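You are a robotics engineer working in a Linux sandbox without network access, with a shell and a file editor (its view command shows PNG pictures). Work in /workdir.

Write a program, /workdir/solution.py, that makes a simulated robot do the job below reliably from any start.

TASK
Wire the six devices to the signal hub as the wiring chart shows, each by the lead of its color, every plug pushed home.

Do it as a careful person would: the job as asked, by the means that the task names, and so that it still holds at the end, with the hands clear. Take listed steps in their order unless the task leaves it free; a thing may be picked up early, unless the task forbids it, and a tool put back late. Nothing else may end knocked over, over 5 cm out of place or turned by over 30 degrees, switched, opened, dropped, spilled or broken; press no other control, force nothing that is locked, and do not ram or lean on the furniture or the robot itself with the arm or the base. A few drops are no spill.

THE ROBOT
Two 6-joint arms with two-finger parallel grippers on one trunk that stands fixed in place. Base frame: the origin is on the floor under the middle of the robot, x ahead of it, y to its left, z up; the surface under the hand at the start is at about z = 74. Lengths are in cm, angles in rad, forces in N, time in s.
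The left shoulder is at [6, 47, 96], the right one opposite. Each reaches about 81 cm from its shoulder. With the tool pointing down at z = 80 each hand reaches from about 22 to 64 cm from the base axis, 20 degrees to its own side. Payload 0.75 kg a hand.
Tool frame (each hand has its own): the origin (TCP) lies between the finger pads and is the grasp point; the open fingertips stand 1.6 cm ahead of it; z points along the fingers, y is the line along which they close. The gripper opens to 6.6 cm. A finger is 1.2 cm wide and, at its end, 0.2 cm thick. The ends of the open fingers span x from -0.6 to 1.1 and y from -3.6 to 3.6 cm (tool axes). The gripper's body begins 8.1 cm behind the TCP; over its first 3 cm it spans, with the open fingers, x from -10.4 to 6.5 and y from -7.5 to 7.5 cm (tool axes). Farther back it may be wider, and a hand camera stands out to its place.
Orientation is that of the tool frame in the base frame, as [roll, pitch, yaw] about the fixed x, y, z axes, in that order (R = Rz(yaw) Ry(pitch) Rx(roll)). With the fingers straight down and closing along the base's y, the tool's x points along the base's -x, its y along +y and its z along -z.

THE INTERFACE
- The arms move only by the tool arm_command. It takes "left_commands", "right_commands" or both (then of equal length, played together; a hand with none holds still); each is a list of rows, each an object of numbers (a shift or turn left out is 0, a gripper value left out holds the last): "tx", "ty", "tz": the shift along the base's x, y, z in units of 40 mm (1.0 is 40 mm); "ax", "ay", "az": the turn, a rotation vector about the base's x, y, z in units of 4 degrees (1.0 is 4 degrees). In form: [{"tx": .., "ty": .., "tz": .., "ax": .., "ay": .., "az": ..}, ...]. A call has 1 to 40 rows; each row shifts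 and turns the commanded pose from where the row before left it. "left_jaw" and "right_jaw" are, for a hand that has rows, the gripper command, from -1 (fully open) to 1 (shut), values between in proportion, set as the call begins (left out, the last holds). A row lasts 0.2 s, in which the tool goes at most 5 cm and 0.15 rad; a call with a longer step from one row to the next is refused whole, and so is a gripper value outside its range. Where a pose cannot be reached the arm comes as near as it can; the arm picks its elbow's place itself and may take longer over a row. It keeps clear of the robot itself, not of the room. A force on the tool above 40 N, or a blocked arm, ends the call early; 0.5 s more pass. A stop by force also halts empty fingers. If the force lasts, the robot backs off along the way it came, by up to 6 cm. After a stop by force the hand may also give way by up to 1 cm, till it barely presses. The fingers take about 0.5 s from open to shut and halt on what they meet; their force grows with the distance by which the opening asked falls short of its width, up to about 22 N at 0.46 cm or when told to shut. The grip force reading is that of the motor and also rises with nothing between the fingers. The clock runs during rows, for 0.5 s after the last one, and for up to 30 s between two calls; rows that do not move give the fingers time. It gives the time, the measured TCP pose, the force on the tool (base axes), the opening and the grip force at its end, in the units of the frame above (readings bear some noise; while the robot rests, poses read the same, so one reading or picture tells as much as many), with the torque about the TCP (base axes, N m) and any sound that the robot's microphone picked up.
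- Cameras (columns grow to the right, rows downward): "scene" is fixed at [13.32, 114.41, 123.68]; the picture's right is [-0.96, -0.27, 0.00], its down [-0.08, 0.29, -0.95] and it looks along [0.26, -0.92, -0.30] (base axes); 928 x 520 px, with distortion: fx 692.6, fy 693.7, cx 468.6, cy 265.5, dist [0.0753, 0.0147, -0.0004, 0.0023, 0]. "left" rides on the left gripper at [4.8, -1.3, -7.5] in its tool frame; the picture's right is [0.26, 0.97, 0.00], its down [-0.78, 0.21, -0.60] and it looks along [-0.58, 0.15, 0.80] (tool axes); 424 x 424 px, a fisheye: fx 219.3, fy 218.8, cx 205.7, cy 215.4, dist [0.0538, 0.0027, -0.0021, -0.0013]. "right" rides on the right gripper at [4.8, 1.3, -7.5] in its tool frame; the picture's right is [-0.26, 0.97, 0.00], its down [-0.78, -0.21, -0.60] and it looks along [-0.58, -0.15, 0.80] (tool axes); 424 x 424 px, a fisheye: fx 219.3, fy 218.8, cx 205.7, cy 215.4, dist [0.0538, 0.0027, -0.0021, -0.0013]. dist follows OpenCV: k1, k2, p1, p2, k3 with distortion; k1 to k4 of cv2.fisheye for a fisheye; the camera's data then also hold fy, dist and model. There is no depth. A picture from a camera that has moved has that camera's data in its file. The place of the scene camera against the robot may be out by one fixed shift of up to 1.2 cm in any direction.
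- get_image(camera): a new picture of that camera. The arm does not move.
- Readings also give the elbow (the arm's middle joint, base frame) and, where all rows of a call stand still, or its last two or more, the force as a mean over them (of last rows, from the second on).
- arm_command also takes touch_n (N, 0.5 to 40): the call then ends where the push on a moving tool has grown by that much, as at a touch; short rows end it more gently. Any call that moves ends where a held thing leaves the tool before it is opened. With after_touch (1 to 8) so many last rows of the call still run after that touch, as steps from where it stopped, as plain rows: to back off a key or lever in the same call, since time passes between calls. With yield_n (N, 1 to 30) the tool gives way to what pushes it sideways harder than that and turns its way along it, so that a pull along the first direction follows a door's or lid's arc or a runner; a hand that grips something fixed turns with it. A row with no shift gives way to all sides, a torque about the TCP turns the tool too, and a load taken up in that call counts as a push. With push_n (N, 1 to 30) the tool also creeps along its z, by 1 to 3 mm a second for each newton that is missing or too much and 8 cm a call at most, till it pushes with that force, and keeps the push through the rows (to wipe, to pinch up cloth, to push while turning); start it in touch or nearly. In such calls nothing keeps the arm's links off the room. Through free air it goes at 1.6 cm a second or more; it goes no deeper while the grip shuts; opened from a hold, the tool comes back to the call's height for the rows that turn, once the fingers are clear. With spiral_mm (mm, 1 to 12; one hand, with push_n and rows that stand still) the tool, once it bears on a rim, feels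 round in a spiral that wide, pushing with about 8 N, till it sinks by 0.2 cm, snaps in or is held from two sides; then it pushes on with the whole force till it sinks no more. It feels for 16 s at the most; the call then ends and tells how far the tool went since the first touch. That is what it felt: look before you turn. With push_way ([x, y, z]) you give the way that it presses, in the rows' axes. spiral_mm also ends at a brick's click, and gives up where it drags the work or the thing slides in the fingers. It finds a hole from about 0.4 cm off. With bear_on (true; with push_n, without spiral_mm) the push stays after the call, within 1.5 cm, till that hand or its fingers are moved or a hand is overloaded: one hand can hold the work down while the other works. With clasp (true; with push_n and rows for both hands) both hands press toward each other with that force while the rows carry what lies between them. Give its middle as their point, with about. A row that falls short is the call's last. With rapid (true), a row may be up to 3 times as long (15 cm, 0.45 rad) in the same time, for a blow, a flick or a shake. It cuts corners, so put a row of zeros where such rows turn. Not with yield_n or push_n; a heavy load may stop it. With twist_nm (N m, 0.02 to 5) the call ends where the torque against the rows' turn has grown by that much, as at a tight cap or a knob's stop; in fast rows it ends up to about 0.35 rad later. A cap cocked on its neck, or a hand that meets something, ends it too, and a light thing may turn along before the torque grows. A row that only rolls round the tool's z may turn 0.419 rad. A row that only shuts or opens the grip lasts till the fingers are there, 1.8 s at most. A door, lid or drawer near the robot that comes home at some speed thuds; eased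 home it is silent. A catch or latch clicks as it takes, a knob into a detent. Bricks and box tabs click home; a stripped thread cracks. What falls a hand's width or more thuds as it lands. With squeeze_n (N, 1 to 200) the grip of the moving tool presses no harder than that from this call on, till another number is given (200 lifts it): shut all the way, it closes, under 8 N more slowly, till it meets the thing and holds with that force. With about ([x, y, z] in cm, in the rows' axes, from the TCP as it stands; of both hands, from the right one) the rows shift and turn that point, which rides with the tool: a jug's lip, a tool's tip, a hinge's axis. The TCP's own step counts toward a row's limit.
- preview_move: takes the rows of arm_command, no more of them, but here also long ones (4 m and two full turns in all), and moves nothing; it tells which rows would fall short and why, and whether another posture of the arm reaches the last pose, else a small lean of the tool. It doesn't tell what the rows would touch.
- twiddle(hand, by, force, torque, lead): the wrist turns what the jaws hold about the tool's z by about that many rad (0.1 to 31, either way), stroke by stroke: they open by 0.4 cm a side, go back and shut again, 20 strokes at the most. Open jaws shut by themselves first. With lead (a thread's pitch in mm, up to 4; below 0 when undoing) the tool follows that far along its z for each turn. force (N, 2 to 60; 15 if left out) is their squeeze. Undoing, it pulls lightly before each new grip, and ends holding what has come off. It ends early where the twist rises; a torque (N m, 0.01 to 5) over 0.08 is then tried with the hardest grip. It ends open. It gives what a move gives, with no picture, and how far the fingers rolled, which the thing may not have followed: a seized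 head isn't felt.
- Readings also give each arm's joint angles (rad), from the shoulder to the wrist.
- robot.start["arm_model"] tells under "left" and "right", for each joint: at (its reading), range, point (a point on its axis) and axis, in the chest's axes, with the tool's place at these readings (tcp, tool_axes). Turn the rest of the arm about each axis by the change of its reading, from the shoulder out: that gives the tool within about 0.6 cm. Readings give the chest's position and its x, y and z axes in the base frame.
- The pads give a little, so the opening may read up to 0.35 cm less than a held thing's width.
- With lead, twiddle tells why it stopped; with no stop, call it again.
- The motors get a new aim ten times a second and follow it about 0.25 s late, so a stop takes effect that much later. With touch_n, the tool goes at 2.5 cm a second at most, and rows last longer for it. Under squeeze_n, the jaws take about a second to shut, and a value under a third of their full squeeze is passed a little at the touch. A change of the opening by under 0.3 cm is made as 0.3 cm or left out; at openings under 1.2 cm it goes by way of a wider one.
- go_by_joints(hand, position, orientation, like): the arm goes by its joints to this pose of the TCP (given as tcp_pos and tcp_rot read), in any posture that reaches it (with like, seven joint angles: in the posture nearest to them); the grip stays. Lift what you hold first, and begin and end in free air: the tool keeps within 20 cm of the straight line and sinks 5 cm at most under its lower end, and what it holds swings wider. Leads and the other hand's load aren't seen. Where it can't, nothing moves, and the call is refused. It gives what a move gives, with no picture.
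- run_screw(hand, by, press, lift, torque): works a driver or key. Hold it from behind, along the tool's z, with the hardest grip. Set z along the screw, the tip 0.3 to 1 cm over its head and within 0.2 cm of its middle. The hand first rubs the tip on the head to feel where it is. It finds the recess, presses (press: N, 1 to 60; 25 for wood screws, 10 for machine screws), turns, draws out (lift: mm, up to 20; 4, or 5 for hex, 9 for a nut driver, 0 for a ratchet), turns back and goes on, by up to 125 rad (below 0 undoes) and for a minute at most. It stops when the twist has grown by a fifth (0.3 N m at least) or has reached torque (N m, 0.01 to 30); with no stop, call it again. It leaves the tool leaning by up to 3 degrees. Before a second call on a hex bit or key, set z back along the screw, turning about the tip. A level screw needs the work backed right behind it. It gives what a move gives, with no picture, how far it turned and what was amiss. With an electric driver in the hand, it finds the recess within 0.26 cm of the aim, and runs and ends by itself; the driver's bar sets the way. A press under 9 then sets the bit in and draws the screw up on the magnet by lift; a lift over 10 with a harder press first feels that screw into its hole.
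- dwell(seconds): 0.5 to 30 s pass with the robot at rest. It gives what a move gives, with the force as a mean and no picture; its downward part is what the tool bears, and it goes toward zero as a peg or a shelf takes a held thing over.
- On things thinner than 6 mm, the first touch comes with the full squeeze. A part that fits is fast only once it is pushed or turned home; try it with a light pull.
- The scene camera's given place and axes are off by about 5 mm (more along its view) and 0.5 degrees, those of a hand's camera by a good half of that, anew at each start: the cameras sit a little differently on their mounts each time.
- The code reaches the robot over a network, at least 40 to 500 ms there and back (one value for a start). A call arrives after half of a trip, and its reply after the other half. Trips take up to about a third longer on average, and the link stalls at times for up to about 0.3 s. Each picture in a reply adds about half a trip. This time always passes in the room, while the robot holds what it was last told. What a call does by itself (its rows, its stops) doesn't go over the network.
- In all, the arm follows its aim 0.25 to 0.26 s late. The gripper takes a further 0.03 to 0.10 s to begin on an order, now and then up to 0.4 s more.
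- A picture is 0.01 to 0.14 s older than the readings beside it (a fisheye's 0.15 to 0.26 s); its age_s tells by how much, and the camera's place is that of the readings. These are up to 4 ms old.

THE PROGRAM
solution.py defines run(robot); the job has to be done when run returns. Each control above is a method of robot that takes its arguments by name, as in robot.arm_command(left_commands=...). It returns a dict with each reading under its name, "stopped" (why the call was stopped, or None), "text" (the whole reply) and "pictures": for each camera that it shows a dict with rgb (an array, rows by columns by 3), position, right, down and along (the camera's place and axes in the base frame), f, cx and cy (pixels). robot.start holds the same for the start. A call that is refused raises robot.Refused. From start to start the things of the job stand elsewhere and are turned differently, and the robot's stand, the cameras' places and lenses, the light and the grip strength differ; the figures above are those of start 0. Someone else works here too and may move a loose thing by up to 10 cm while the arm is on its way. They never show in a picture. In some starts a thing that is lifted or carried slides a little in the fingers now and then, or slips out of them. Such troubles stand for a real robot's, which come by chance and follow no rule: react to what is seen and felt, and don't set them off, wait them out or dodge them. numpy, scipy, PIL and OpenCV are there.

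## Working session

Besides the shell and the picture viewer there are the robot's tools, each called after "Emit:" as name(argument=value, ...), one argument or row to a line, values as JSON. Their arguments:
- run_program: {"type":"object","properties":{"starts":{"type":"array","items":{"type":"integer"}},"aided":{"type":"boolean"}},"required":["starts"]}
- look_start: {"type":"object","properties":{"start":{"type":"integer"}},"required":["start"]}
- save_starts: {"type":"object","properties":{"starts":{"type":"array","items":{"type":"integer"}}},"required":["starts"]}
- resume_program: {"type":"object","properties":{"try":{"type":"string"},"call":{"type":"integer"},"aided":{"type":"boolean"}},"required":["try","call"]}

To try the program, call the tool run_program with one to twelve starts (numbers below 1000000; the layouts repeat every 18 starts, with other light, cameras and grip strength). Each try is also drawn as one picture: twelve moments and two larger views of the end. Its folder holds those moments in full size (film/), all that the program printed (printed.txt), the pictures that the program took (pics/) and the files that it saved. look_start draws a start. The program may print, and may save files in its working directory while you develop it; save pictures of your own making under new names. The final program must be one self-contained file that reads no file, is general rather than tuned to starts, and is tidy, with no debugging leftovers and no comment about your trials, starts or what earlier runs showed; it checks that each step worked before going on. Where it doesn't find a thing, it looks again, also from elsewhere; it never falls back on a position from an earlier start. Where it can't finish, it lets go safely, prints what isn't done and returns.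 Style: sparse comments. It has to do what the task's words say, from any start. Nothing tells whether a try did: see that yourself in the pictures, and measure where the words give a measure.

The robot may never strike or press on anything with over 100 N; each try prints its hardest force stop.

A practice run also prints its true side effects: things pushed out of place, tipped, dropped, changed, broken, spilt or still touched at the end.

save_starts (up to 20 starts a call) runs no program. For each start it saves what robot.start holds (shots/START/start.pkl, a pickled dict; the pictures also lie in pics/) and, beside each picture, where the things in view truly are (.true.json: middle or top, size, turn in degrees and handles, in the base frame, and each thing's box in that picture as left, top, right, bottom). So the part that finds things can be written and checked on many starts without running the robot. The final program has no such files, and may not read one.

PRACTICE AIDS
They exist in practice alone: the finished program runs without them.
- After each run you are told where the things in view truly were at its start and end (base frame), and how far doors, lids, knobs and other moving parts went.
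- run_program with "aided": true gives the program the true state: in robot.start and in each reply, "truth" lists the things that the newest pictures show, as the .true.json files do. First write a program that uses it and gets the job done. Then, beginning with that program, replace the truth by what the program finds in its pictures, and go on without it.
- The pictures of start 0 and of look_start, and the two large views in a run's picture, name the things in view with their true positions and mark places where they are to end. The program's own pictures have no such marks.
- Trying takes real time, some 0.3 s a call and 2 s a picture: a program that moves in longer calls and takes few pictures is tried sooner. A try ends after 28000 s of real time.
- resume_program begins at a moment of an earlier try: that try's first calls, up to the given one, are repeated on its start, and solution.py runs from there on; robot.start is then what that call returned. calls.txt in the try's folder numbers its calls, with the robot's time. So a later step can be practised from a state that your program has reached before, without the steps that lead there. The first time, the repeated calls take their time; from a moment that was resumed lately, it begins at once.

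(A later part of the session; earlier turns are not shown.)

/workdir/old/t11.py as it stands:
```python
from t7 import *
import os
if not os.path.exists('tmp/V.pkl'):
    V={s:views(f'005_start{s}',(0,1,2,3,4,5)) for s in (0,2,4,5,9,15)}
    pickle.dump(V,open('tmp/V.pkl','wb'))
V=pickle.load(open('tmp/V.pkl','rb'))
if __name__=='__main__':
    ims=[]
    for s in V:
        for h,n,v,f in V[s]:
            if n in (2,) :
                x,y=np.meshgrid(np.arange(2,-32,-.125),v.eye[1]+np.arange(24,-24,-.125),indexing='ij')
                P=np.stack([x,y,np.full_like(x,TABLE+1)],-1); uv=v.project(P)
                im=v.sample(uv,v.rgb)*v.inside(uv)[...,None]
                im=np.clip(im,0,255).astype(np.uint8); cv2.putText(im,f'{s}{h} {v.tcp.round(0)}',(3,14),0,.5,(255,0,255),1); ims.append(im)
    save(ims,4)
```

```bash
cd /workdir && cat skills.py
```

```text
from plugs import *

TILT = 44 * DEG
GRIP = np.array([0.55, 0.0, -1.3])
PICK_OPENING = 2.9
CARRY_Z = 5.0
HOIST_Z = 42.0
# Corners of the gripper in the tool frame: finger rail, motor, camera and wrist.
GRIPPER = np.array([[x, y, z] for xs, half, zs in (((-3, 3), 7.5, (-8.1, -11)), ((-10.4, 6.5), 2.8, (-8.1, -11)),
                                                   ((-4, 4), 4, (-16, -22)), ((-2, 1.5), 3, (-4,)))
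                    for x in xs for y in (-half, 0, half) for z in zs])
BODY_POINTS = np.array([[a, b, 0] for a in np.linspace(-1, 1, 9) * BODY[0] for b in np.linspace(-1, 1, 5) * BODY[1]])


def log(*words):
    pass


def grasp_pose(centre, yaw, tilt, pitch=0.0, above=0.0):
    return centre - level_frame(yaw, pitch) @ (GRIP - [0, 0, above]), hand_frame(yaw, min(tilt - pitch, 48 * DEG))


def hits_panel(tcp, axes):
    x, y, z = (tcp + GRIPPER @ axes.T).T
    face = np.select([z > 19, (z > 5.5) & (np.abs(y) < 12.5), z > 7, z > 1.5], [6, 6, 0.6, -0.6], -5)
    return (x > np.where(np.abs(y) < 38, face, 6)).any() or z.min() < TABLE + 1.6


class Hold:
    """A plug's pose in the tool frame."""

    def __init__(self, colour, centre, axes):
        self.colour, self.centre, self.axes = colour, centre, axes

    def tool_pose(self, centre, axes):
        tool = axes @ self.axes.T
        return centre - tool @ self.centre, tool

    def plug_pose(self, tcp, tool):
        return tcp + tool @ self.centre, tool @ self.axes

    def seating_pose(self, socket, depth, aside=(0, 0)):
        return self.tool_pose(SOCKETS[socket] + [depth - TIP, *aside], np.eye(3))

    def refit(self, view):
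        """Looks how the plug sits between the fingers; False where it is not found there."""
        centre, axes = self.plug_pose(view.tcp, view.axes)

        def attempt(shift, pitch, roll, loose):
            fit = fit_plug(view, self.colour, centre + axes @ shift, axes @ rotvec([0, pitch, 0]), roll,
                           [0.1 * loose, 0.04, 0.2, 0.1 if roll else 0.005, 0.05 * loose, 0.01], held=True)
            top_seen = (fit['axes'].T @ (view.eye - fit['centre']))[2] > BODY[2] + 0.9
            fit['worth'] = fit['share'] * top_seen - 0.15 * np.linalg.norm(fit['centre'] - centre)
            return fit

        edgeways = np.interp(view.opening, [1.45, 1.7, 1.88, 1.97], [0, 15, 30, 42]) * DEG
        rolls = {edgeways, -edgeways}
        fits = [attempt([0, 0, up], 0, roll, 1) for up in (0, 0.2, -0.2) for roll in rolls]
        if max(f['worth'] for f in fits) < 0.78:
            fits += [attempt([ahead, 0, up], pitch, roll, 2.5) for ahead, up, pitch, roll
                     in itertools.product((-0.6, 0.6), (-0.5, -0.2, 0.1, 0.4), (-0.3, -0.15, 0, 0.12), rolls)]
        fit = max(fits, key=lambda f: f['worth'])
        view.plugs = [fit]  # debug
        if fit['worth'] > 0.55:
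            self.centre, self.axes = view.axes.T @ (fit['centre'] - view.tcp), view.axes.T @ fit['axes']
        log('   hold', '%.2f' % fit['share'], len(fits), hand_frame(0, TILT) @ self.centre, log_rot(hand_frame(0, TILT) @ self.axes) / DEG, round(fit['roll'] / DEG))
        return fit['worth'] > 0.55


class Hand(Arm):
    """An arm's skills at the panel."""

    def __init__(self, robot, side, empty):
        super().__init__(robot, side)
        self.empty = empty
        self.hold = None

    def miss(self, tcp, axes):
        now = self.pose()
        return np.linalg.norm(now[0] - tcp) + 5 * np.linalg.norm(log_rot(now[1] @ axes.T))

    def wrist_room(self, tcp, axes):
        """How much farther the arm could stretch at a pose."""
        shoulder = rotvec(self.state[9:12]) @ (self.chain.points[1] - PANEL_GUESS + self.state[6:9])
        return 58.6 - np.linalg.norm(tcp - WRIST_TO_TCP * axes[:, 2] - shoulder, axis=-1)

    def can_reach(self, poses, room=0.0, ease=0.2):
        return all(self.wrist_room(*pose) > room and not hits_panel(*pose) for pose in poses) and self.ease(poses) > ease

    def go(self, tcp, axes, within=1.5, **options):
        tcp = np.asarray(tcp, float)
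        for _ in range(2):
            reply = self.move(tcp, axes, **options)
            log('   go', self.side, tcp, 'miss %.2f' % self.miss(tcp, axes), self.q[3:], self.force.round(), reply['stopped'] or '', self.heard)
            if reply['stopped']:
                raise Failed(reply['stopped'])
            if self.miss(tcp, axes) < within:
                break
        if self.miss(tcp, axes) > max(3, 2 * within):
            raise Failed('the hand did not arrive')

    def way_is_clear(self, poses):
        joints = [self.q] + [self.joints_for(*pose) for pose in poses]
        return all(q is not None for q in joints) and not any(
            hits_panel(*self.pose(q)) for q0, q1 in zip(joints, joints[1:]) for q in self.way(q0, q1, np.linspace(0.1, 0.9, 9)))

    def travel(self, tcp, axes, within=1.5, **options):
        """Goes up, across and down to a pose, as far back from the devices as the wrist's swing needs."""
        here, tool = self.pose()
        tcp, q = np.asarray(tcp, float), self.joints_for(tcp, axes)
        if q is not None and (np.linalg.norm((tcp - here)[:2]) > 4 or np.abs(q - self.q).max() > 0.6):
            for back, height in ((-6, CARRY_Z), (-11, CARRY_Z + 2), (-17, CARRY_Z + 5)):
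                route = [(np.array([min(p[0], back), p[1], max(p[2], height)]), r) for p, r in ((here, tool), (tcp, axes))]
                if self.way_is_clear(route):
                    break
            if np.linalg.norm(route[0][0] - here) > 2:
                self.go(*route[0], 3)
            if np.linalg.norm(route[1][0] - tcp) > 2.5:
                self.go(*route[1], 3, speed=4.5, **options)
        self.go(tcp, axes, within, speed=4, **options)

    def view(self):
        view = self.see(self.empty)
        log('   see', view.fix['sockets'], view.fix['holes'], view.fix['sound'], view.fix['nudge'] * [1, 1, 1, 57, 57, 57], '%.1f' % view.fix['surprise'], view)
        return view

    def find_panel(self):
        for place in ([-13, 10, 11], [-17, 6, 12], [-17, 16, 9], [-10, 4, 13], [-20, 10, 8]):
            self.go(np.multiply(place, [1, self.sign, 1]), hand_frame(0, 45 * DEG), speed=4.5)
            view = self.look()
            nudge = first_fix(view)
            if nudge is not None:
                self.learn(view, nudge, np.diag([0.2] * 3 + [0.01] * 3) ** 2)
                if self.see(self.empty, view).fix['sound']:
                    log('panel', self.state[:6] / DEG, self.state[6:12], view)
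                    return
        raise Failed('the hub was not found')

    def rest(self, aside=23, back=17):
        pose = np.array([-back, aside * self.sign, 17]), hand_frame(0, (48 - 2 * back) * DEG)
        if self.miss(*pose) > 3:
            self.travel(*pose, opening=6.6)

    def spot(self, plug, least):
        """Finds a plug again from near by."""
        def merit(fit):
            return (fit['share'] + 0.3 * fit['worth'] - 0.08 * np.linalg.norm(fit['centre'] - plug['centre'])
                    + 0.05 * fit['axes'][:, 0] @ plug['axes'][:, 0] + 0.05 * (abs(fit['centre'][2] - LYING) < 0.15))

        view = self.view()
        view.maps, _ = colour_maps(view)
        near = np.linalg.norm(MAP - along_sight(view, plug['centre']), axis=-1) < 3.5
        fits = [rate_plug(view, plug, ANY_LIE)] + plug_fits(view, plug['colour'], plug['centre'], LEVEL)
        fits += find_plugs(view, plug['colour'], LEVEL, near)
        if max(f['share'] for f in fits) < 0.8:
            fits += plug_fits(view, plug['colour'], plug['centre'], PROPPED) + find_plugs(view, plug['colour'], PROPPED, near)
        fit = max(fits, key=merit)
        view.plugs = [fit]  # debug
        log('   spot', fit['centre'], round(heading(fit['axes']) / DEG), round(dip(fit['axes']) / DEG), round(fit['roll'] / DEG), '%.2f %.2f' % (fit['share'], fit['worth']), len(fits))
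        if fit['share'] < least:
            raise Failed('the plug is not where it was')
        return fit

    def pick(self, plug, tilt, skew, others, least):
        """Grips a plug from above and lifts it, the fingers clear of the other plugs; tells whether it sits well."""
        def grasp(above):
            centre = np.r_[plug['centre'][:2], max(plug['centre'][2], LYING)]
            for turn, upright in itertools.product((0, 5, -5, 10, -10, 20, -20), (0, 5, 15)):
                way = heading(plug['axes']) + skew + turn * DEG, tilt - upright * DEG, dip(plug['axes'])
                if abs(skew + turn * DEG) < 24 * DEG and self.can_reach([grasp_pose(centre, *way)], -0.8, 0.08):
                    return grasp_pose(centre, *way, above)
            raise Failed('the plug is out of reach')

        self.travel(*grasp(6), opening=PICK_OPENING + 1.5 * abs(skew))
        plug = self.spot(plug, least)
        flat = level_frame(heading(plug['axes']))
        around = np.vstack([[[0, 9, 0], [0, -9, 0]]] + [(p['centre'] + BODY_POINTS @ p['axes'].T - plug['centre']) @ flat for p in others])
        around = around[np.abs(around[:, 0]) < 1.3, 1]
        half = BODY[1] + 0.25 * abs(np.sin(2 * plug['roll']))
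        left, right = (np.clip((np.abs(around[around * s > 0]).min() - half) / 2 - 0.15, 0.15, 0.7) for s in (1, -1))
        aside = flat[:, 1] * (left - right) / 2
        tcp, axes = grasp(2.5)
        self.travel(tcp + aside, axes, opening=2 * half + left + right + 1.5 * abs(skew))
        plug = self.spot(plug, least)
        tcp, axes = grasp(0)
        if self.miss(tcp, axes) > 6:
            raise Failed('the plug lies otherwise than it seemed')
        self.go(tcp + aside, axes, 0.3, speed=1)
        self.command([{}] * 3, opening=0)
        here, tool = self.pose()
        log('   shut', self.opening, here - tcp, left, right)
        if not 1.1 < self.opening < 2.4:
            raise Failed('the grip missed')
        square = level_frame(heading(tool @ np.diag([-1, 1, -1])), dip(plug['axes']))
        pitch = log_rot(hand_frame(0, 0) @ tool.T @ square)[1]
        self.hold = Hold(plug['colour'], tool.T @ (plug['centre'] - here) * [1, 0, 1], hand_frame(0, 0).T @ rotvec([0, pitch, 0]))
        self.go([min(here[0], -5), here[1], CARRY_Z], tool, 3)
        return self.hold.refit(self.view()) and self.opening < 2.1

    def let_go(self, opening=2.6):
        self.command([{}] * 2, opening=max(opening, self.opening + 0.6))
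        self.hold = None
        here, tool = self.pose()
        self.go(here + [0, 0, 4] - 1.0 * level_frame(heading(tool @ np.diag([-1, 1, -1])))[:, 0], tool, 3)

    def aloft(self, x, y, drop=0.0):
        """A pose from which a lead's far plug hangs just clear of the table at x, y; None where that is out of reach."""
        for lift, yaw in ((0, 0), (12, 0), (22, 20), (32, 35), (32, 45)):
            yaw *= -self.sign * DEG
            tcp = np.array([x, y, HOIST_Z + 0.07 * lift - drop]) + (6 - 0.06 * lift) * level_frame(yaw)[:, 0]
            pose = tcp, hand_frame(yaw, (48 + lift) * DEG)
            if self.can_reach([pose], 0.3, 0.3):
                return pose

    def hoist(self, start, landing, side):
        """Lifts the whole lead, so that it drags nothing along, stands its far plug on the table and tips it backward."""
        def nearest(x, y, drop=0.0):
            if not self.holding():
                raise Failed('the plug has slipped out')
            return next(filter(None, (self.aloft(x, y + shift * self.sign, drop) for shift in range(90))))

        x, y = landing
        self.travel(*nearest(-15, start), 3)
        self.go(*nearest(-15, y), 3, speed=4)
        self.go(*nearest(x + 1.5, y), 3)
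        self.robot.dwell(seconds=1.5)
        self.go(*nearest(x + 1.5, y, 6), 3, speed=2)
        self.go(*nearest(x - 9, y + 3 * side, 18), 3, speed=2)

    def lay_pose(self, spot, yaw):
        tcp, axes = self.hold.tool_pose(np.array([*spot, LYING + 0.1]), level_frame(yaw))
        return np.r_[tcp[:2], max(tcp[2], TABLE + 1.95)], axes

    def can_lay(self, spot, yaw):
        tcp, axes = self.lay_pose(spot, yaw)
        return self.can_reach([(tcp, axes), (tcp + [0, 0, 6], axes)], 0, 0.12)

    def lay(self, spot, yaw):
        tcp, axes = self.lay_pose(spot, yaw)
        self.travel(tcp + [0, 0, 2], axes)
        self.view()
        self.go(*self.lay_pose(spot, yaw), 2, speed=1)
        self.let_go()

    def set_down(self):
        """Lays what the hand holds on the table near by."""
        if self.holding():
            here = self.pose()[0]
            for shift, yaw in itertools.product((0, 4, -4, 8, -8), np.array([0, 20, -20, 40, -40]) * DEG):
                if self.can_lay([-12, here[1] + shift], yaw):
                    return self.lay([-12, here[1] + shift], yaw)
        self.let_go()

    def tip(self, socket):
        centre, axes = self.hold.plug_pose(*self.pose())
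        return centre + TIP * axes[:, 0] - SOCKETS[socket]

    def push(self, socket, depth, force, aside=(0, 0)):
        reply = self.move(*self.hold.seating_pose(socket, depth, aside), speed=0.4, force=np.array([force, 0, 0.0]))
        log('   push', force, self.tip(socket), self.force.round(), (reply['stopped'] or '')[:60], self.heard)
        return reply['stopped']

    def holding(self):
        return self.hold is not None and self.opening > 1.0

    def line_up(self, socket):
        """Brings the pin right before the hole."""
        for attempt in range(5):
            if attempt < 3 and not self.hold.refit(self.view()):
                raise Failed('the plug has slid in the fingers')
            if not self.can_reach([self.hold.seating_pose(socket, 1.0)], -0.5, 0.05):
                raise Failed('the socket is out of reach with this grip')
            tip = self.tip(socket)
            log('   tip', tip)
            if abs(tip[0] + 0.5) < 0.25 and np.linalg.norm(tip[1:]) < 0.14:
                return
            near = tip[0] > -2 and np.linalg.norm(tip[1:]) < 0.6
            self.go(*self.hold.seating_pose(socket, -0.5 if near else -1.3), speed=1.5)

    def press_home(self, socket):
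        """Feels the pin into the hole and pushes ever harder till the plug snaps in."""
        self.heard = ''
        self.push(socket, 0.0, 0)
        self.push(socket, 0.4, 2)
        for feel, forces in ((self.tip(socket)[0] < 0.25, (8, 14)), (True, (8, 14, 20, 26))):
            if feel and 'snap' not in self.heard and self.holding():
                self.move(*self.pose(), force=np.zeros(3))
                reply = self.command([{}] * 3, push_n=8, spiral_mm=4, push_way=[1, 0, 0])
                self.lead = np.zeros(6)
                log('   spiral', self.tip(socket), self.force.round(), reply['time'], (reply['stopped'] or '')[30:70], self.heard)
            aside = self.tip(socket)[1:]
            for force in forces:
                astray = np.linalg.norm(self.tip(socket)[1:]) > 0.55 or self.tip(socket)[0] > 1.45
                if 'snap' in self.heard or astray or not self.holding() or self.push(socket, 1.0, force, aside):
                    return 'snap' in self.heard
        return 'snap' in self.heard

    def insert(self, socket):
        self.travel(*self.hold.seating_pose(socket, -3.5))
        for _ in range(3):
            self.line_up(socket)
            snapped = self.press_home(socket)
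            self.move(*self.pose(), force=np.zeros(3))
            if snapped:
                break
            self.go(self.pose()[0] - [3, 0, 0], self.pose()[1], 3, speed=1)
            if not self.holding():
                raise Failed('the plug has slipped out')
        else:
            raise Failed('the plug did not go in')
        colour = self.hold.colour
        self.empty.discard(socket)
        self.let_go(2.4)
        view = self.view()
        fit = fit_plug(view, colour, SOCKETS[socket] - [BODY[0], 0, 0], np.eye(3), 0, [.4, .05, .05, .1, .03, .03], (5, 3, 1.5, 1.5))
        view.plugs = [fit]
        log('   seat', fit['centre'] - SOCKETS[socket], log_rot(fit['axes']) / DEG, '%.2f' % fit['share'])
```

```bash
cd /workdir && cat job.py; cat dbg.py rep.sh top.py sv.py
```

```text
from skills import *

SLACK_SPAN = 26.0
OUTLOOKS = [((23, 23), 17), ((40, 40), 17), ((4, 36), 17), ((36, 4), 17), ((22, 22), 24)]
MIDDLE = np.array([-6.0, 6.0])
DIRECT_GRIPS = [(44, 0), (47, 0), (41, 0), (44, 9), (44, -9), (34, 0), (44, 18), (44, -18), (28, 0)]
OTHER_GRIPS = [(44, 0), (44, 9), (44, -9), (34, 0), (44, 18), (44, -18), (34, 18), (34, -18), (22, 0), (10, 0), (0, 0),
               (10, 18), (10, -18), (-12, 0), (-25, 0)]


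def overlap(a, b):
    return max(min(a[1], b[1]) - max(a[0], b[0]), 0)


def spread_heading(apart):
    """The heading that a plug springs to when it lies so far to the left of its twin."""
    return np.sign(apart) * np.clip((np.abs(apart) - 8) * 2, -10, 40) * DEG


class Lead:
    def __init__(self, colour, sockets, empty):
        self.colour, self.sockets, self.empty = colour, sorted(sockets), empty
        self.span = np.sort(SOCKET_Y[self.sockets]) + [-1, 1]
        self.plugs, self.setbacks, self.parked, self.laid = [], 0, 0, 0

    def open_sockets(self):
        return [s for s in self.sockets if s in self.empty]

    def extent(self):
        """The stretch of the table over which the loose plugs and the cord right behind them lie."""
        ys = [p['centre'][1] - back * p['axes'][1, 0] for p in self.plugs for back in (0, 7)]
        return np.array([min(ys) - 0.5, max(ys) + 0.5])

    def twin(self, plug):
        return next((p for p in self.plugs if p is not plug), None)

    def side(self, plug):
        """+1 for the lead's left end, -1 for its right end."""
        twin, sockets = self.twin(plug), self.open_sockets()
        if twin is None:
            return 1 if min(sockets, key=lambda s: abs(SOCKET_Y[s] - plug['centre'][1])) == self.sockets[0] else -1
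        across = plug['axes'][:, 1] + twin['axes'][:, 1]
        return 1 if (plug['centre'] - twin['centre']) @ across > 0 else -1

    def socket(self, side):
        return self.sockets[0 if side > 0 else 1]


class Job:
    def __init__(self, robot):
        self.empty = set(range(12))
        self.hands = [Hand(robot, side, self.empty) for side in ('left', 'right')]
        wiring = {'yellow': (0, 3), 'black': (1, 5), 'red': (2, 4), 'white': (6, 9), 'blue': (8, 10), 'green': (7, 11)}
        self.leads = [Lead(colour, sockets, self.empty) for colour, sockets in wiring.items()]
        self.plugs, self.clutter = [], {}

    def begin(self):
        left, right = self.hands
        left.find_panel()
        left.rest()
        right.state[6:12] = left.state[6:12]
        right.find_panel()

    def survey(self):
        """Looks over the table; where plugs are missing or unclear, from more places and for more ways of lying."""
        views, found = [], []

        def unclear():
            clear = [p['colour'] for p in distinct(found) if p['worth'] > CLEAR]
            return [lead.colour for lead in self.leads if clear.count(lead.colour) < len(lead.open_sockets())]

        for asides, back in OUTLOOKS:
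            for hand, aside in sorted(zip(self.hands, asides), key=lambda pair: -pair[1]):
                hand.rest(aside, back)
            fresh = [hand.view() for hand in self.hands]
            for view in fresh:
                view.maps, view.seen = colour_maps(view)
                views.append(view)
                view.survey, view.plugs = len(views), []  # debug
            for lies in (LEVEL, PROPPED):
                for view, colour in itertools.product(fresh, unclear()):
                    known = ([(p['centre'], p['axes']) for p in found if p['worth'] > 0.85]
                             + [(SOCKETS[s] - [BODY[0], 0, 0], np.eye(3)) for s in range(12) if s not in self.empty])
                    plugs = find_plugs(view, colour, lies, ~np.any([~BARE] + [covered(view, *k) for k in known], 0))
                    found += [p for p in plugs if p['worth'] > 0.4]
                    view.plugs += [p for p in plugs if p['worth'] > 0.4]  # debug
            if not unclear():
                break
        for lead in self.leads:
            lead.plugs = [p for p in distinct(found) if p['colour'] == lead.colour][:len(lead.open_sockets())]
        self.plugs = [p for lead in self.leads for p in lead.plugs]
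        nearest = np.argmin([np.linalg.norm(MAP - v.eye, axis=-1) + 999 * ~v.seen for v in views], 0)
        self.clutter = {c: np.choose(nearest, [v.maps[c] for v in views]) > 0.45 for c in COLOURS}
        self.unseen = ~np.any([v.seen for v in views], 0)
        log('SURVEY', len(views), ' '.join('%s(%.0f,%.0f,%d%s|%.1f)' % (p['colour'][:3], *p['centre'][:2], heading(p['axes']) / DEG, ' d%d' % (dip(p['axes']) / DEG) if dip(p['axes']) else '', p['worth']) for p in sorted(self.plugs, key=lambda p: -p['centre'][1])))

    def free_room(self, lead):
        """For each spot of the table, how far it is from everything but this lead."""
        taken = np.any([m for c, m in self.clutter.items() if c != lead.colour], 0)
        taken = cv2.morphologyEx(taken.astype(np.uint8), cv2.MORPH_OPEN, np.ones((2, 2))).astype(bool)
        for other in self.plugs:
            if other['colour'] != lead.colour:
                taken |= (np.abs((MAP - other['centre']) @ other['axes'])[..., :2] < [TIP + 0.5, BODY[1] + 0.6]).all(-1)
        return ndimage.distance_transform_edt(~taken) / MAP_PER_CM

    def loose(self, but):
        return [lead for lead in self.leads if lead is not but and len(lead.open_sockets()) == 2 and lead.plugs]

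    def blockers(self, lead):
        """The loose leads that this one would come to lie over."""
        return [other for other in self.loose(lead) if overlap(other.extent(), lead.span) > 0]

    def takers(self, socket, tilt=TILT):
        return [h for h in self.hands if h.can_reach([grasp_pose(SOCKETS[socket] - [BODY[0], 0, 0], 0, tilt)], 0.5)]

    def grip_for(self, plug, hands, grips):
        """The first hand, tilt and skew with which a plug can be taken, or None."""
        for tilt, skew in np.array(grips) * DEG:
            poses = [grasp_pose(plug['centre'], heading(plug['axes']) + skew, tilt, dip(plug['axes']), above) for above in (0, 7)]
            for hand in sorted(hands(tilt), key=lambda h: -h.wrist_room(*poses[0])):
                if hand.can_reach(poses):
                    return hand, tilt, skew

    def direct_grip(self, plug, socket):
        return self.grip_for(plug, lambda tilt: self.takers(socket, tilt), DIRECT_GRIPS)

    def pick_cost(self, plug, room, grip):
        body = plug['centre'] + np.outer([-1, 0, 1], plug['axes'][:, 0])
        return (np.clip(2 - on_map(room, body).min(), 0, 2) + 3 * (1 - plug['worth']) + 2 * abs(grip[2])
                + 0.5 * (TILT - grip[1]) + np.random.uniform(0, 0.1))

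    def stays_put(self, lead, plug, goal):
        """Whether the other plug can be left lying while this one goes to y = goal."""
        twin = lead.twin(plug)
        if twin is None:
            return len(lead.open_sockets()) == 1
        return 3 < (goal - twin['centre'][1]) * lead.side(plug) < SLACK_SPAN

    def best_start(self, lead):
        """The cheapest plug to go on with: cost, plug, grip, and whether it can go straight to its socket."""
        room, options = self.free_room(lead), []
        for plug in lead.plugs:
            side, twin = lead.side(plug), lead.twin(plug)
            socket = lead.socket(side)
            direct = self.direct_grip(plug, socket)
            grip = direct or self.grip_for(plug, lambda tilt: self.hands, OTHER_GRIPS)
            if grip:
                cost = self.pick_cost(plug, room, grip) + np.random.uniform(0, 1.5 * lead.setbacks)
                if direct:
                    cost += 0.8 * (not self.stays_put(lead, plug, SOCKET_Y[socket]))
                else:
                    cost += 2.5 + 0.5 * (side * (SOCKET_Y[socket] - plug['centre'][1]) < 0)
                options.append((cost, plug, grip, bool(direct)))
        return min(options, key=lambda o: o[0]) if options else None

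    def next_lead(self):
        """A half-plugged lead first; else the one with the fewest others in its way."""
        options = []
        for lead in self.leads:
            start = self.best_start(lead)
            if start:
                others = self.loose(lead)
                cost = 0.2 * start[0] + 2 * lead.setbacks + 3 * (len(lead.open_sockets()) - len(lead.plugs))
                if len(lead.open_sockets()) == 1:
                    cost -= 8
                else:
                    cost += 2 * len(self.blockers(lead)) + 0.06 * np.abs(lead.span).max()
                    cost += 3 * any(o.laid > lead.laid and overlap(o.extent(), lead.extent()) for o in others)
                    if not overlap(lead.extent(), MIDDLE) and lead.extent()[0] * lead.span.mean() < 0:
                        cost += 2.5 if any(overlap(o.extent(), MIDDLE) for o in others) else -1
                options.append((cost, lead, start))
        log('   options', ' '.join('%s:%.1f' % (o[1].colour, o[0]) for o in options))
        return min(options, key=lambda o: o[0])[1:] if options else None

    def landing(self, hand, lead, side, goal):
        """Where to set down the far plug of a hoisted lead whose held plug goes to y = goal."""
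        room, takers, options = self.free_room(lead), self.takers(lead.socket(-side)) or self.hands, []
        patch = np.array([[x, y] for x in np.arange(-3, 3.5) for y in (-1, 0, 1)])
        for x, gap in itertools.product((-10, -12, -14, -16), np.arange(7, SLACK_SPAN - 2)):
            y = goal - side * gap
            pose = grasp_pose(np.array([x, y, LYING]), -side * spread_heading(gap), TILT)
            clear = np.minimum(on_map(room, patch + [x, y]), 3)
            hanging = [s for s in range(12) if s not in self.empty and abs(SOCKET_Y[s] - y) < 3.5]
            cost = (-0.7 * clear.mean() - 0.3 * clear.min() + 0.05 * abs(gap - 14) + 0.05 * abs(x + 11)
                    + 0.3 * max(x + 13, 0) * bool(hanging) + 0.3 * max(abs(y) - 29, 0)
                    + 0.3 * max(3 - max(h.wrist_room(*pose) for h in takers), 0)
                    + 1.5 * sum(overlap(o.extent(), [y - 3, y + 3]) > 0 for o in self.loose(lead)))
            options.append((cost, (x, y)))
        options.sort()
        return next((spot for _, spot in options if hand.aloft(spot[0] + 1.5, spot[1])), options[0][1])

    def lay_spot(self, hand, lead, plug, side, hoisted):
        """A bare spot within this hand's reach, from which the plug can go on to its socket."""
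        room, options = self.free_room(lead) * ~self.unseen, []
        takers = self.takers(lead.socket(side)) or self.hands
        footprint = np.array([[a, 0, 0] for a in (-2.5, -1, 0, 1, 2.2)])
        anchor = SOCKETS[lead.socket(-side), :2] - [4, 0]
        for y in np.arange(-28, 29, 1.0):
            yaw = 0 if hoisted else spread_heading(y - anchor[1])
            spots = np.array([[x, y, LYING] for x in np.arange(-18, -7, 1.0)])
            giver = hand.wrist_room(*hand.hold.tool_pose(spots, level_frame(yaw)))
            taker = np.max([h.wrist_room(*grasp_pose(spots, yaw, TILT)) for h in takers], 0)
            clear = on_map(room, spots[:, None] + footprint @ level_frame(yaw).T).min(1)
            cost = (-1.5 * np.minimum(clear, 2.6) + 1.2 * np.maximum(3 - taker, 0) + 20 * np.maximum(0.5 - giver, 0)
                    + 0.04 * abs(y - SOCKET_Y[lead.socket(side)]) + 0.1 * np.abs(spots[:, 0] + 11)
                    + 1.5 * sum(overlap(o.extent(), [y - 2, y + 2]) > 0 for o in self.loose(lead)))
            if len(lead.open_sockets()) == 1:
                cost += np.maximum(np.linalg.norm(spots[:, :2] - anchor, axis=1) - SLACK_SPAN, 0) + 2 * ((y - anchor[1]) * side < 3)
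            options.append((cost.min(), spots[cost.argmin(), :2], yaw))
        options.sort(key=lambda o: o[0])
        best = next((o for o in options if hand.can_lay(*o[1:])), options[0])
        log('   lay spot', best)
        return best[1:]

    def make_room(self, hand, *ys):
        for other in self.hands:
            need = max(y * other.sign for y in ys) + 26
            if other is not hand and other.pose()[0][1] * other.sign < need:
                other.rest(np.clip(need, 36, 48))

    def take(self, lead, plug, grip):
        hand = grip[0]
        self.make_room(hand, plug['centre'][1])
        return hand.pick(plug, *grip[1:], [p for p in self.plugs if p is not plug], 0.55 - 0.1 * min(lead.setbacks, 2))

    def swing(self, hand, lead, plug, landing):
        start = (lead.twin(plug) or plug)['centre'][1]
        log('   hoist', round(start), '>', '%.0f,%.0f' % tuple(landing))
        self.make_room(hand, start, landing[1])
        hand.hoist(start, landing, lead.side(plug))

    def put_down(self, hand, lead, plug, side, anchored):
        hoisted = not anchored and len(lead.open_sockets()) == 2
        spot, yaw = self.lay_spot(hand, lead, plug, side, hoisted)
        if hoisted and not self.stays_put(lead, plug, spot[1]):
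            self.swing(hand, lead, plug, self.landing(hand, lead, side, spot[1]))
        self.make_room(hand, spot[1])
        hand.lay(spot, yaw)

    def bring(self, lead, plug, grip):
        """Takes a plug to its socket; where that cannot be done in one go, lays it down in a better place."""
        hand, side, landed = grip[0], lead.side(plug), False
        socket = lead.socket(side)
        log('====', hand.side, plug['colour'], plug['centre'], socket, round(grip[1] / DEG), round(grip[2] / DEG))
        try:
            if self.take(lead, plug, grip) and hand.can_reach([hand.hold.seating_pose(socket, 1.0)], -0.3, 0.1):
                if not self.stays_put(lead, plug, SOCKET_Y[socket]):
                    self.swing(hand, lead, plug, self.landing(hand, lead, side, SOCKET_Y[socket]))
                landed = True
                self.make_room(hand, SOCKET_Y[socket])
                hand.insert(socket)
                return
        except Failed as reason:
            log('FAILED', reason)
            lead.setbacks += 1
        if hand.holding():
            self.put_down(hand, lead, plug, side, landed)
        else:
            hand.let_go()

    def park(self, lead, waiting):
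        """Moves a lead out of the way of those that have to be plugged before it; False where it cannot."""
        room, first, options = self.free_room(lead), [waiting] + self.blockers(lead), []
        for plug, hand in itertools.product(lead.plugs, self.hands):
            grip = self.grip_for(plug, lambda tilt: [hand], OTHER_GRIPS)
            relay = 2 * sum(hand not in self.takers(socket) for socket in lead.sockets)
            for middle in np.arange(0, 45, 1.0) * hand.sign if grip else ():
                place, cost = middle + np.array([-6, 6]), self.pick_cost(plug, room, grip) + 0.06 * abs(middle - lead.span.mean())
                for other in self.loose(lead):
                    cost += (overlap(place, other.span) + overlap(place, other.extent())) * (3 if other in first else 0.2)
                spot = np.array([-11, middle + 4.5 * lead.side(plug)])
                cost -= min(on_map(room, spot + [[-2, 0], [0, 0], [2, 0]]).min(), 2.5)
                options.append((cost + relay, plug, grip, spot, (-11, middle - 4.5 * lead.side(plug))))
        if not options:
            return False
        _, plug, grip, spot, landing = min(options, key=lambda o: o[0])
        log('====', grip[0].side, plug['colour'], plug['centre'], 'park', round(grip[1] / DEG), round(grip[2] / DEG))
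        lead.parked += 1
        self.take(lead, plug, grip)
        self.swing(grip[0], lead, plug, landing)
        log('   lay spot', spot)
        grip[0].lay(spot, next((yaw for yaw in np.array([10, 20, 0, 30, -10]) * DEG * grip[0].sign if grip[0].can_lay(spot, yaw)), 0))
        return True

    def step(self, number):
        self.survey()
        choice = self.next_lead()
        if choice is None:
            return False
        lead, (_, plug, grip, _) = choice
        blockers = [b for b in self.blockers(lead) if b.parked < 2] if len(lead.open_sockets()) == 2 else []
        for blocker in sorted(blockers, key=lambda b: -b.laid):
            blocker.laid = number
            if self.park(blocker, lead):
                return True
        lead.laid = number
        self.bring(lead, plug, grip)
        return True

    def work(self):
        self.begin()
        for number in range(1, 28):
            try:
                if not self.step(number):
                    break
            except Failed as reason:
                log('FAILED2', reason)
                for hand in self.hands:
                    if hand.opening < 6:
                        hand.set_down()
        log('END', self.empty)
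import sys,os,pickle,numpy as np,skills,core
np.set_printoptions(precision=2,suppress=True,linewidth=200,legacy='1.25')
VIEWS=[]; COUNT=[0]; OUT=[]
def flush(keep):
    if not OUT: OUT.append(open('views.pkl','wb'))
    while len(VIEWS)>keep:
        v=VIEWS.pop(0)
        d={k:x for k,x in v.__dict__.items() if k not in ('gray','fingers','maps','seen')}; d['rgb']=v.rgb.astype(np.uint8); pickle.dump(d,OUT[0]); OUT[0].flush()
def start(robot,*mods):
    F=open('log.txt','w')
    def log(*a):
        a=list(a)
        for i,x in enumerate(a):
            if isinstance(x,core.View):
                if not hasattr(x,'number'): x.number=COUNT[0]; COUNT[0]+=1; VIEWS.append(x); flush(2)
                a[i]='#%d'%x.number
        print(*a,file=F,flush=True)
    for m in (skills,)+mods: m.log=log
    try: S=int(os.getcwd().split('start')[-1].split('_')[0])
    except ValueError: S=-1
    return log,S
def finish(): flush(0)
class Lazy(list):
    def __getitem__(self,i):
        if isinstance(i,slice): return [self[j] for j in range(*i.indices(len(self)))]
        v=core.View.__new__(core.View); v.__dict__.update(list.__getitem__(self,i)); v.rgb=v.rgb.astype(np.float32); v.gray=v.rgb.mean(2); v.mask_fingers(); return v
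    def __iter__(self): return (self[i] for i in range(len(self)))
def load(run):
    D=[]; f=open(f'/workdir/runs/{run}/views.pkl','rb')
    while True:
        try: d=pickle.load(f)
        except Exception: break
        D+=d if isinstance(d,list) else [d]
    for d in D: d.pop('maps',0)
    return Lazy(D)
#!/bin/bash
# rep.sh RUN : one line per action
for d in runs/$1_start*; do echo "--- $d"; python3 - $d <<'P'
import sys,re
out=[]
for l in open(sys.argv[1]+'/log.txt'):
    w=l.replace('[',' ').replace(']',' ').split()
    if l.startswith('===='): out.append('%s %s(%.0f,%.0f)>%s@%s'%(w[1][0],w[2],float(w[3]),float(w[4]),w[6],w[7]+('' if w[8]=='0' else '/'+w[8])))
    elif not out: continue
    elif l.startswith('FAILED'): out[-1]+=' !!'+l.strip()[6:70]
    elif w[:1]==['hoist']: out[-1]+=' ^'+w[3]
    elif w[:1]==['spiral']: out[-1]+=' sp'+('*' if 'snap' in l else '')
    elif w[:1]==['push'] and 'snap' in l: out[-1]+=' p'+w[1]+'*'
    elif w[:1]==['seat']: out[-1]+=' seat %s/%s'%(w[1],w[-1])
    elif w[:2]==['lay','spot']: out[-1]+=' lay'+re.sub(r'\s+','',re.search(r'\[(.*?)\]',l).group(0))
    elif l.startswith(('END','Traceback')) or re.match(r'\S*(Error|Failed|Refused)',l): out.append(l.strip()[:150])
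print('; '.join(out))
P
done
import sys,dbg,cv2,numpy as np
from skills import *
from vw import *
def topmap(vs,k=5.4,x=(-30,3),y=(-54,54),h=.5):
    X,Y=np.meshgrid(np.arange(x[1],x[0],-1/k),np.arange(y[1],y[0],-1/k),indexing='ij'); G=np.stack([X,Y,X*0+TABLE+h],-1)
    im=np.zeros(X.shape+(3,),np.float32); best=np.full(X.shape,1e9)
    for v in vs:
        uv=v.project(G); d=np.where(v.clear(uv),np.linalg.norm(G-v.eye,axis=-1),1e9); m=d<best
        im[m]=v.sample(uv,v.rgb)[m]; best=np.minimum(best,d)
    im=(255*(np.clip(im,0,255)/255)**.8).astype(np.uint8)
    tr=lambda p:(int((y[1]-p[1])*k),int((x[1]-p[0])*k))
    for v in vs:
        for p in getattr(v,'plugs',[]): cv2.line(im,tr(p['centre']),tr(p['centre']+2.5*p['axes'][:,0]),(255,0,255),1)
    return im
if __name__=='__main__':
    ims=[]
    for part in sys.argv[1].split(';'):
        run,_,sel=part.partition(':'); V=dbg.load(run); G=[]
        for i,d in enumerate(list.__iter__(V)):
            if d.get('survey',0)==1: G.append([])
            if d.get('survey',0): G[-1].append(i)
        for n,g in enumerate(G):
            if sel and not any(int(p.split('..')[0])%len(G)<=n<=int(p.split('..')[-1])%len(G) for p in sel.split(',')): continue
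            im=topmap([V[i] for i in g]); cv2.putText(im,f'{run} s{n} #{g[0]}',(3,im.shape[0]-6),0,.5,(255,0,255),1); ims.append(im)
    save(ims,3)
import dbg,sys
from plugs import *
from vw import *
def drawfit(v):
    def d(im,tr):
        for f in getattr(v,'plugs',[]):
            for p,g in zip(v.project(f['centre']+f['points']@f['axes'].T),f['good']):
                cv2.circle(im,tr(p),12,(0,255,255) if g else (255,0,255),-1,shift=4)
    return d
if __name__=='__main__':
    ims=[]; full=len(sys.argv)>2 and 'f' in sys.argv[2]
    for part in sys.argv[1].split(';'):
        run,idx=part.split(':'); V=dbg.load(run)
        for i in map(int,idx.split(',')):
            ims.append(show(V[i],f'{run[4:]} #{i}',(0,0,424,424) if full else (102,170,342,410),1 if full else 1.7,drawfit(V[i])))
    save(ims,min(len(ims),4))
```

View /workdir/start0/pics/000_scene.png

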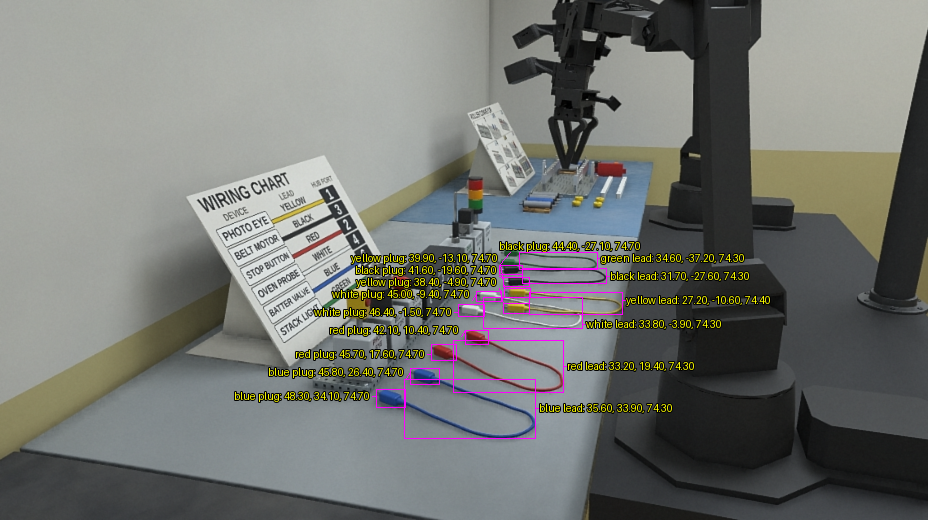

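```bash
cd /workdir && cat e5.py t11.py t12.py; cat vw.py; ./rep.sh 018; ls runs/018_start3; ls shots/0 shots/0/pics
```

```text
from job import *
import job
def work(robot,log):
    J=Job(robot); J.begin(); L,R=J.hands; R.rest(40)
    for h in (L,R):
        for p,t,yaw in (((-4,8,22),30,0),((-4,3,26),30,0),((-6,8,24),45,-10),((0,6,28),20,0)):
            try: h.travel(np.multiply(p,[1,h.sign,1]),hand_frame(yaw*DEG*h.sign,t*DEG)); h.view()
            except Failed as e: log('FAILED',e)
        for y in (32.5,24.5,16.5,4):
            h.travel([-10,y*h.sign,4],hand_frame(0,25*DEG)); h.view()
        h.rest(40)
import dbg,time
from chart import *
V=dbg.load('022_start1'); C=[V[2],V[8]]; L=[V[i] for i in (4,5,6,7,11,12,13,14)]
t=time.time(); print(read_chart(C,L),time.time()-t); b,T,m=read_chart.debug; print(b,m); [print(np.array(t)) for t in T]
for v in ROW_V:
    s=np.log(patch(C,board_grid(b,BAR_U,v-BAR_DROP,1.5,1.0)).mean(1)+8); s-=np.percentile(s,90,axis=0); print(s[14:19].mean(0))
ims=[cv2.resize(patch(L,face_grid(SOCKETS[s]+[0,0,1.75],1.0,1.0,PER_CM)),None,fx=6,fy=6) for s in range(3,9)]
cv2.imwrite('tmp/m.png',np.hstack(ims))
import dbg,time
from chart import *
V=dbg.load('022_start1'); C=[V[2],V[8]]; L=[V[i] for i in (4,5,6,7,11,12,13,14)]
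b=find_board(C); F=[patch(C,board_grid(b,DIGIT_U,v,2.0,1.6)).mean(2) for v in ROW_V]
for z,hz,hy in ((1.75,.8,.9),(1.85,.85,.7),(1.85,.8,.65)):
  for sc in (1.4,1.47,1.54,1.6):
    for hp in (0,4):
      f=lambda a:a-cv2.GaussianBlur(a,(0,0),hp) if hp else a
      T=[f(cv2.GaussianBlur(cv2.resize(patch(L,face_grid(SOCKETS[s]+[0,0,z],hy,hz,PER_CM)).mean(2),None,fx=sc,fy=sc),(0,0),1.5)) for s in (3,5,4,6,8,7)]
      t=np.array([[cv2.matchTemplate(f(a),k,cv2.TM_CCOEFF_NORMED).max() for k in T] for a in F]); d=np.diag(t)
      print(z,hz,hy,sc,hp,d.min().round(2),(d+d[:,None]-t-t.T+np.eye(6)).min().round(2),end=' | ')
  print()
import sys,pickle,numpy as np,cv2
from core import *
def tile(ims,cols):
    while len(ims)%cols: ims.append(np.zeros_like(ims[0]))
    return np.vstack([np.hstack(ims[i:i+cols]) for i in range(0,len(ims),cols)])
def show(v,tag='',crop=(112,150,332,370),k=2,draw=None,gamma=.8):
    im=(255*(np.clip(v.rgb,0,255)/255)**gamma).astype(np.uint8)
    im=cv2.resize(im,None,fx=k,fy=k,interpolation=cv2.INTER_CUBIC)
    if draw: draw(im,lambda uv:tuple(int(round(16*((a+.5)*k-.5))) for a in uv))
    im=im[::-1,::-1]
    x0,y0,x1,y1=[int(c*k) for c in crop]; im=im[y0:y1,x0:x1].copy()
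    cv2.putText(im,tag,(3,14),0,.5,(255,0,255),1); return im
def save(ims,cols,f='tmp/m.png'): cv2.imwrite(f,tile(list(ims),cols)[...,::-1])
--- runs/018_start10
r yellow(-12,-2)>park@44 ^-11,-40 lay[-11.-48.5]; r white(-3,-3)>park@44 ^-11,-34 lay[-11.-43.5]; l red(-10,16)>4@44 sp* seat -1.6/0.98; l red(-8,23)>2@44 sp* seat -1.58/1.00; r black(-7,-14)>5@44 ^-12,11 sp* seat -1.68/0.26; l black(-13,10)>1@44 sp* seat -1.64/0.96; l blue(-9,31)>10@44/18 lay[-11.,-3.] ^-10,11; r blue(-11,10)>8@44 ^-12,-22 p14* seat -1.69/0.98; r blue(-13,-22)>10@44 p14* seat -1.52/1.00; r white(-11,-35)>6@34/-18 ^-12,-16 sp* seat -1.68/0.90; r white(-13,-15)>9@44 sp* seat -1.69/0.94; r yellow(-12,-39)>0@34/18 lay[-11.,10.] ^-16,1; l yellow(-11,10)>0@44 ^-16,24 p8* seat -1.49/1.00; l yellow(-16,23)>3@34/18 sp* seat -1.6/1.00; r green(-8,-30)>7@34/-18 ^-12,-28 sp* seat -1.62/0.96; r green(-13,-28)>11@44 p14* seat -1.52/1.00; END set()
--- runs/018_start3
r white(-7,7)>park@44 ^-11,-48 lay[-11.-39.5]; l red(-7,24)>2@44 ^-12,2 sp* seat -1.61/1.00; l red(-12,4)>4@44 sp* seat -1.63/0.98; r black(-8,-14)>5@44 ^-12,11 sp* seat -1.52/0.46; l black(-12,10)>1@44 sp* seat -1.54/1.00; l yellow(-6,-7)>park@44/-18 ^-11,4 lay[-11.12.5]; r white(-11,-40)>6@34/-18 ^-12,-16 sp* seat -1.67/0.96; r white(-12,-15)>9@44 sp* seat -1.62/0.96; r green(-4,-32)>7@41 ^-12,-20 sp* seat -1.57/1.00; r green(-12,-21)>11@44 sp sp* seat -1.59/1.00; l blue(-4,30)>park@44 ^-11,48 lay[-11.39.5]; l yellow(-11,3)>3@44 sp sp !! the plug has slid in the fingers lay[-8.,8.]; l blue(-11,39)>10@44 lay[-14.,1.] ^-16,24; r blue(-17,22)>8@44/18 ^-10,-20 sp* seat -1.69/1.00; r blue(-11,-21)>10@44 sp* seat -1.55/1.00; l yellow(-9,14)>0@44 sp* seat -1.66/1.00; l yellow(-8,8)>3@44 !! the plug has slid in the fingers lay[-11.,26.]; l yellow(-7,22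)>3@44 sp sp* seat -1.66/0.98; END set()
--- runs/018_start6
r black(-6,-16)>park@44 ^-11,-36 lay[-11.-44.5]; r green(-8,-22)>7@44 sp* seat -1.63/1.00; r green(-6,-30)>11@44 p14* seat -1.53/0.96; l yellow(-8,6)>park@44 ^-11,34 lay[-11.42.5]; r white(-9,10)>6@44 ^-10,-18 sp p14* seat -1.69/0.89; r white(-12,-16)>9@44 sp* seat -1.82/0.96; l blue(-4,22)>10@44 lay[-11.,3.] ^-16,10; r blue(-11,3)>10@44 ^-14,-6 sp* seat -1.64/1.00; r blue(-15,-8)>8@44/-9 sp* seat -1.68/0.98; l red(-15,16)>4@44 sp* seat -1.64/0.98; l red(-10,22)>2@44 sp* seat -1.5/1.00; r black(-10,-45)>5@41 ^-12,11 sp sp* seat -1.31/0.44; l black(-13,10)>1@44 sp p8* seat -1.65/0.98; l yellow(-13,34)>3@44/18 ^-14,26 sp* seat -1.6/0.98; l yellow(-15,27)>0@44 sp* seat -1.57/1.00; END set()
--- runs/018_start8
l red(-7,15)>4@44 sp* seat -1.64/1.00; l red(-8,23)>2@44 sp* seat -1.55/1.00; r yellow(-10,-18)>park@44 ^-11,-40 lay[-11.-48.5]; r black(-9,-23)>park@44 ^-11,-26 lay[-11.-34.5]; r white(-11,-2)>6@41 ^-12,-16 sp sp* seat -1.7/0.91; r white(-11,-13)>9@44 sp* seat -1.54/0.96; r black(-11,-35)>5@34 ^-10,11 sp* seat -1.62/0.36; l black(-10,10)>1@44 !! the socket is out of reach with this grip lay[-11.,22.]; l black(-11,22)>1@44 sp* seat -1.62/1.00; l blue(-12,28)>10@34/18 lay[-16.,1.] ^-10,11; r blue(-11,9)>8@44 ^-12,-22 sp* seat -1.73/0.98; r blue(-13,-22)>10@44 sp sp sp !! the plug did not go in lay[-11.,-25.]; r blue(-11,-26)>10@44 sp sp* seat -1.61/1.00; r yellow(-10,-49)>3@34 lay[-11.,10.] ^-14,26; l yellow(-14,14)>0@44 p8* seat -1.56/1.00; l yellow(-11,10)>3@44 sp* seat -1.6/0.98; r green(-10,-30)>7@34/-18 ^-16,-26 sp* seat -1.67/1.00; r green(-16,-26)>11@44 sp* seat -1.56/1.00; END set()
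calls.txt
film
film.png
log.txt
pics
printed.txt
solution.py
views.pkl
shots/0:
pics
start.pkl

shots/0/pics:
000_left.json
000_left.png
000_left.true.json
000_right.json
000_right.png
000_right.true.json
000_scene.json
000_scene.png
000_scene.true.json
```

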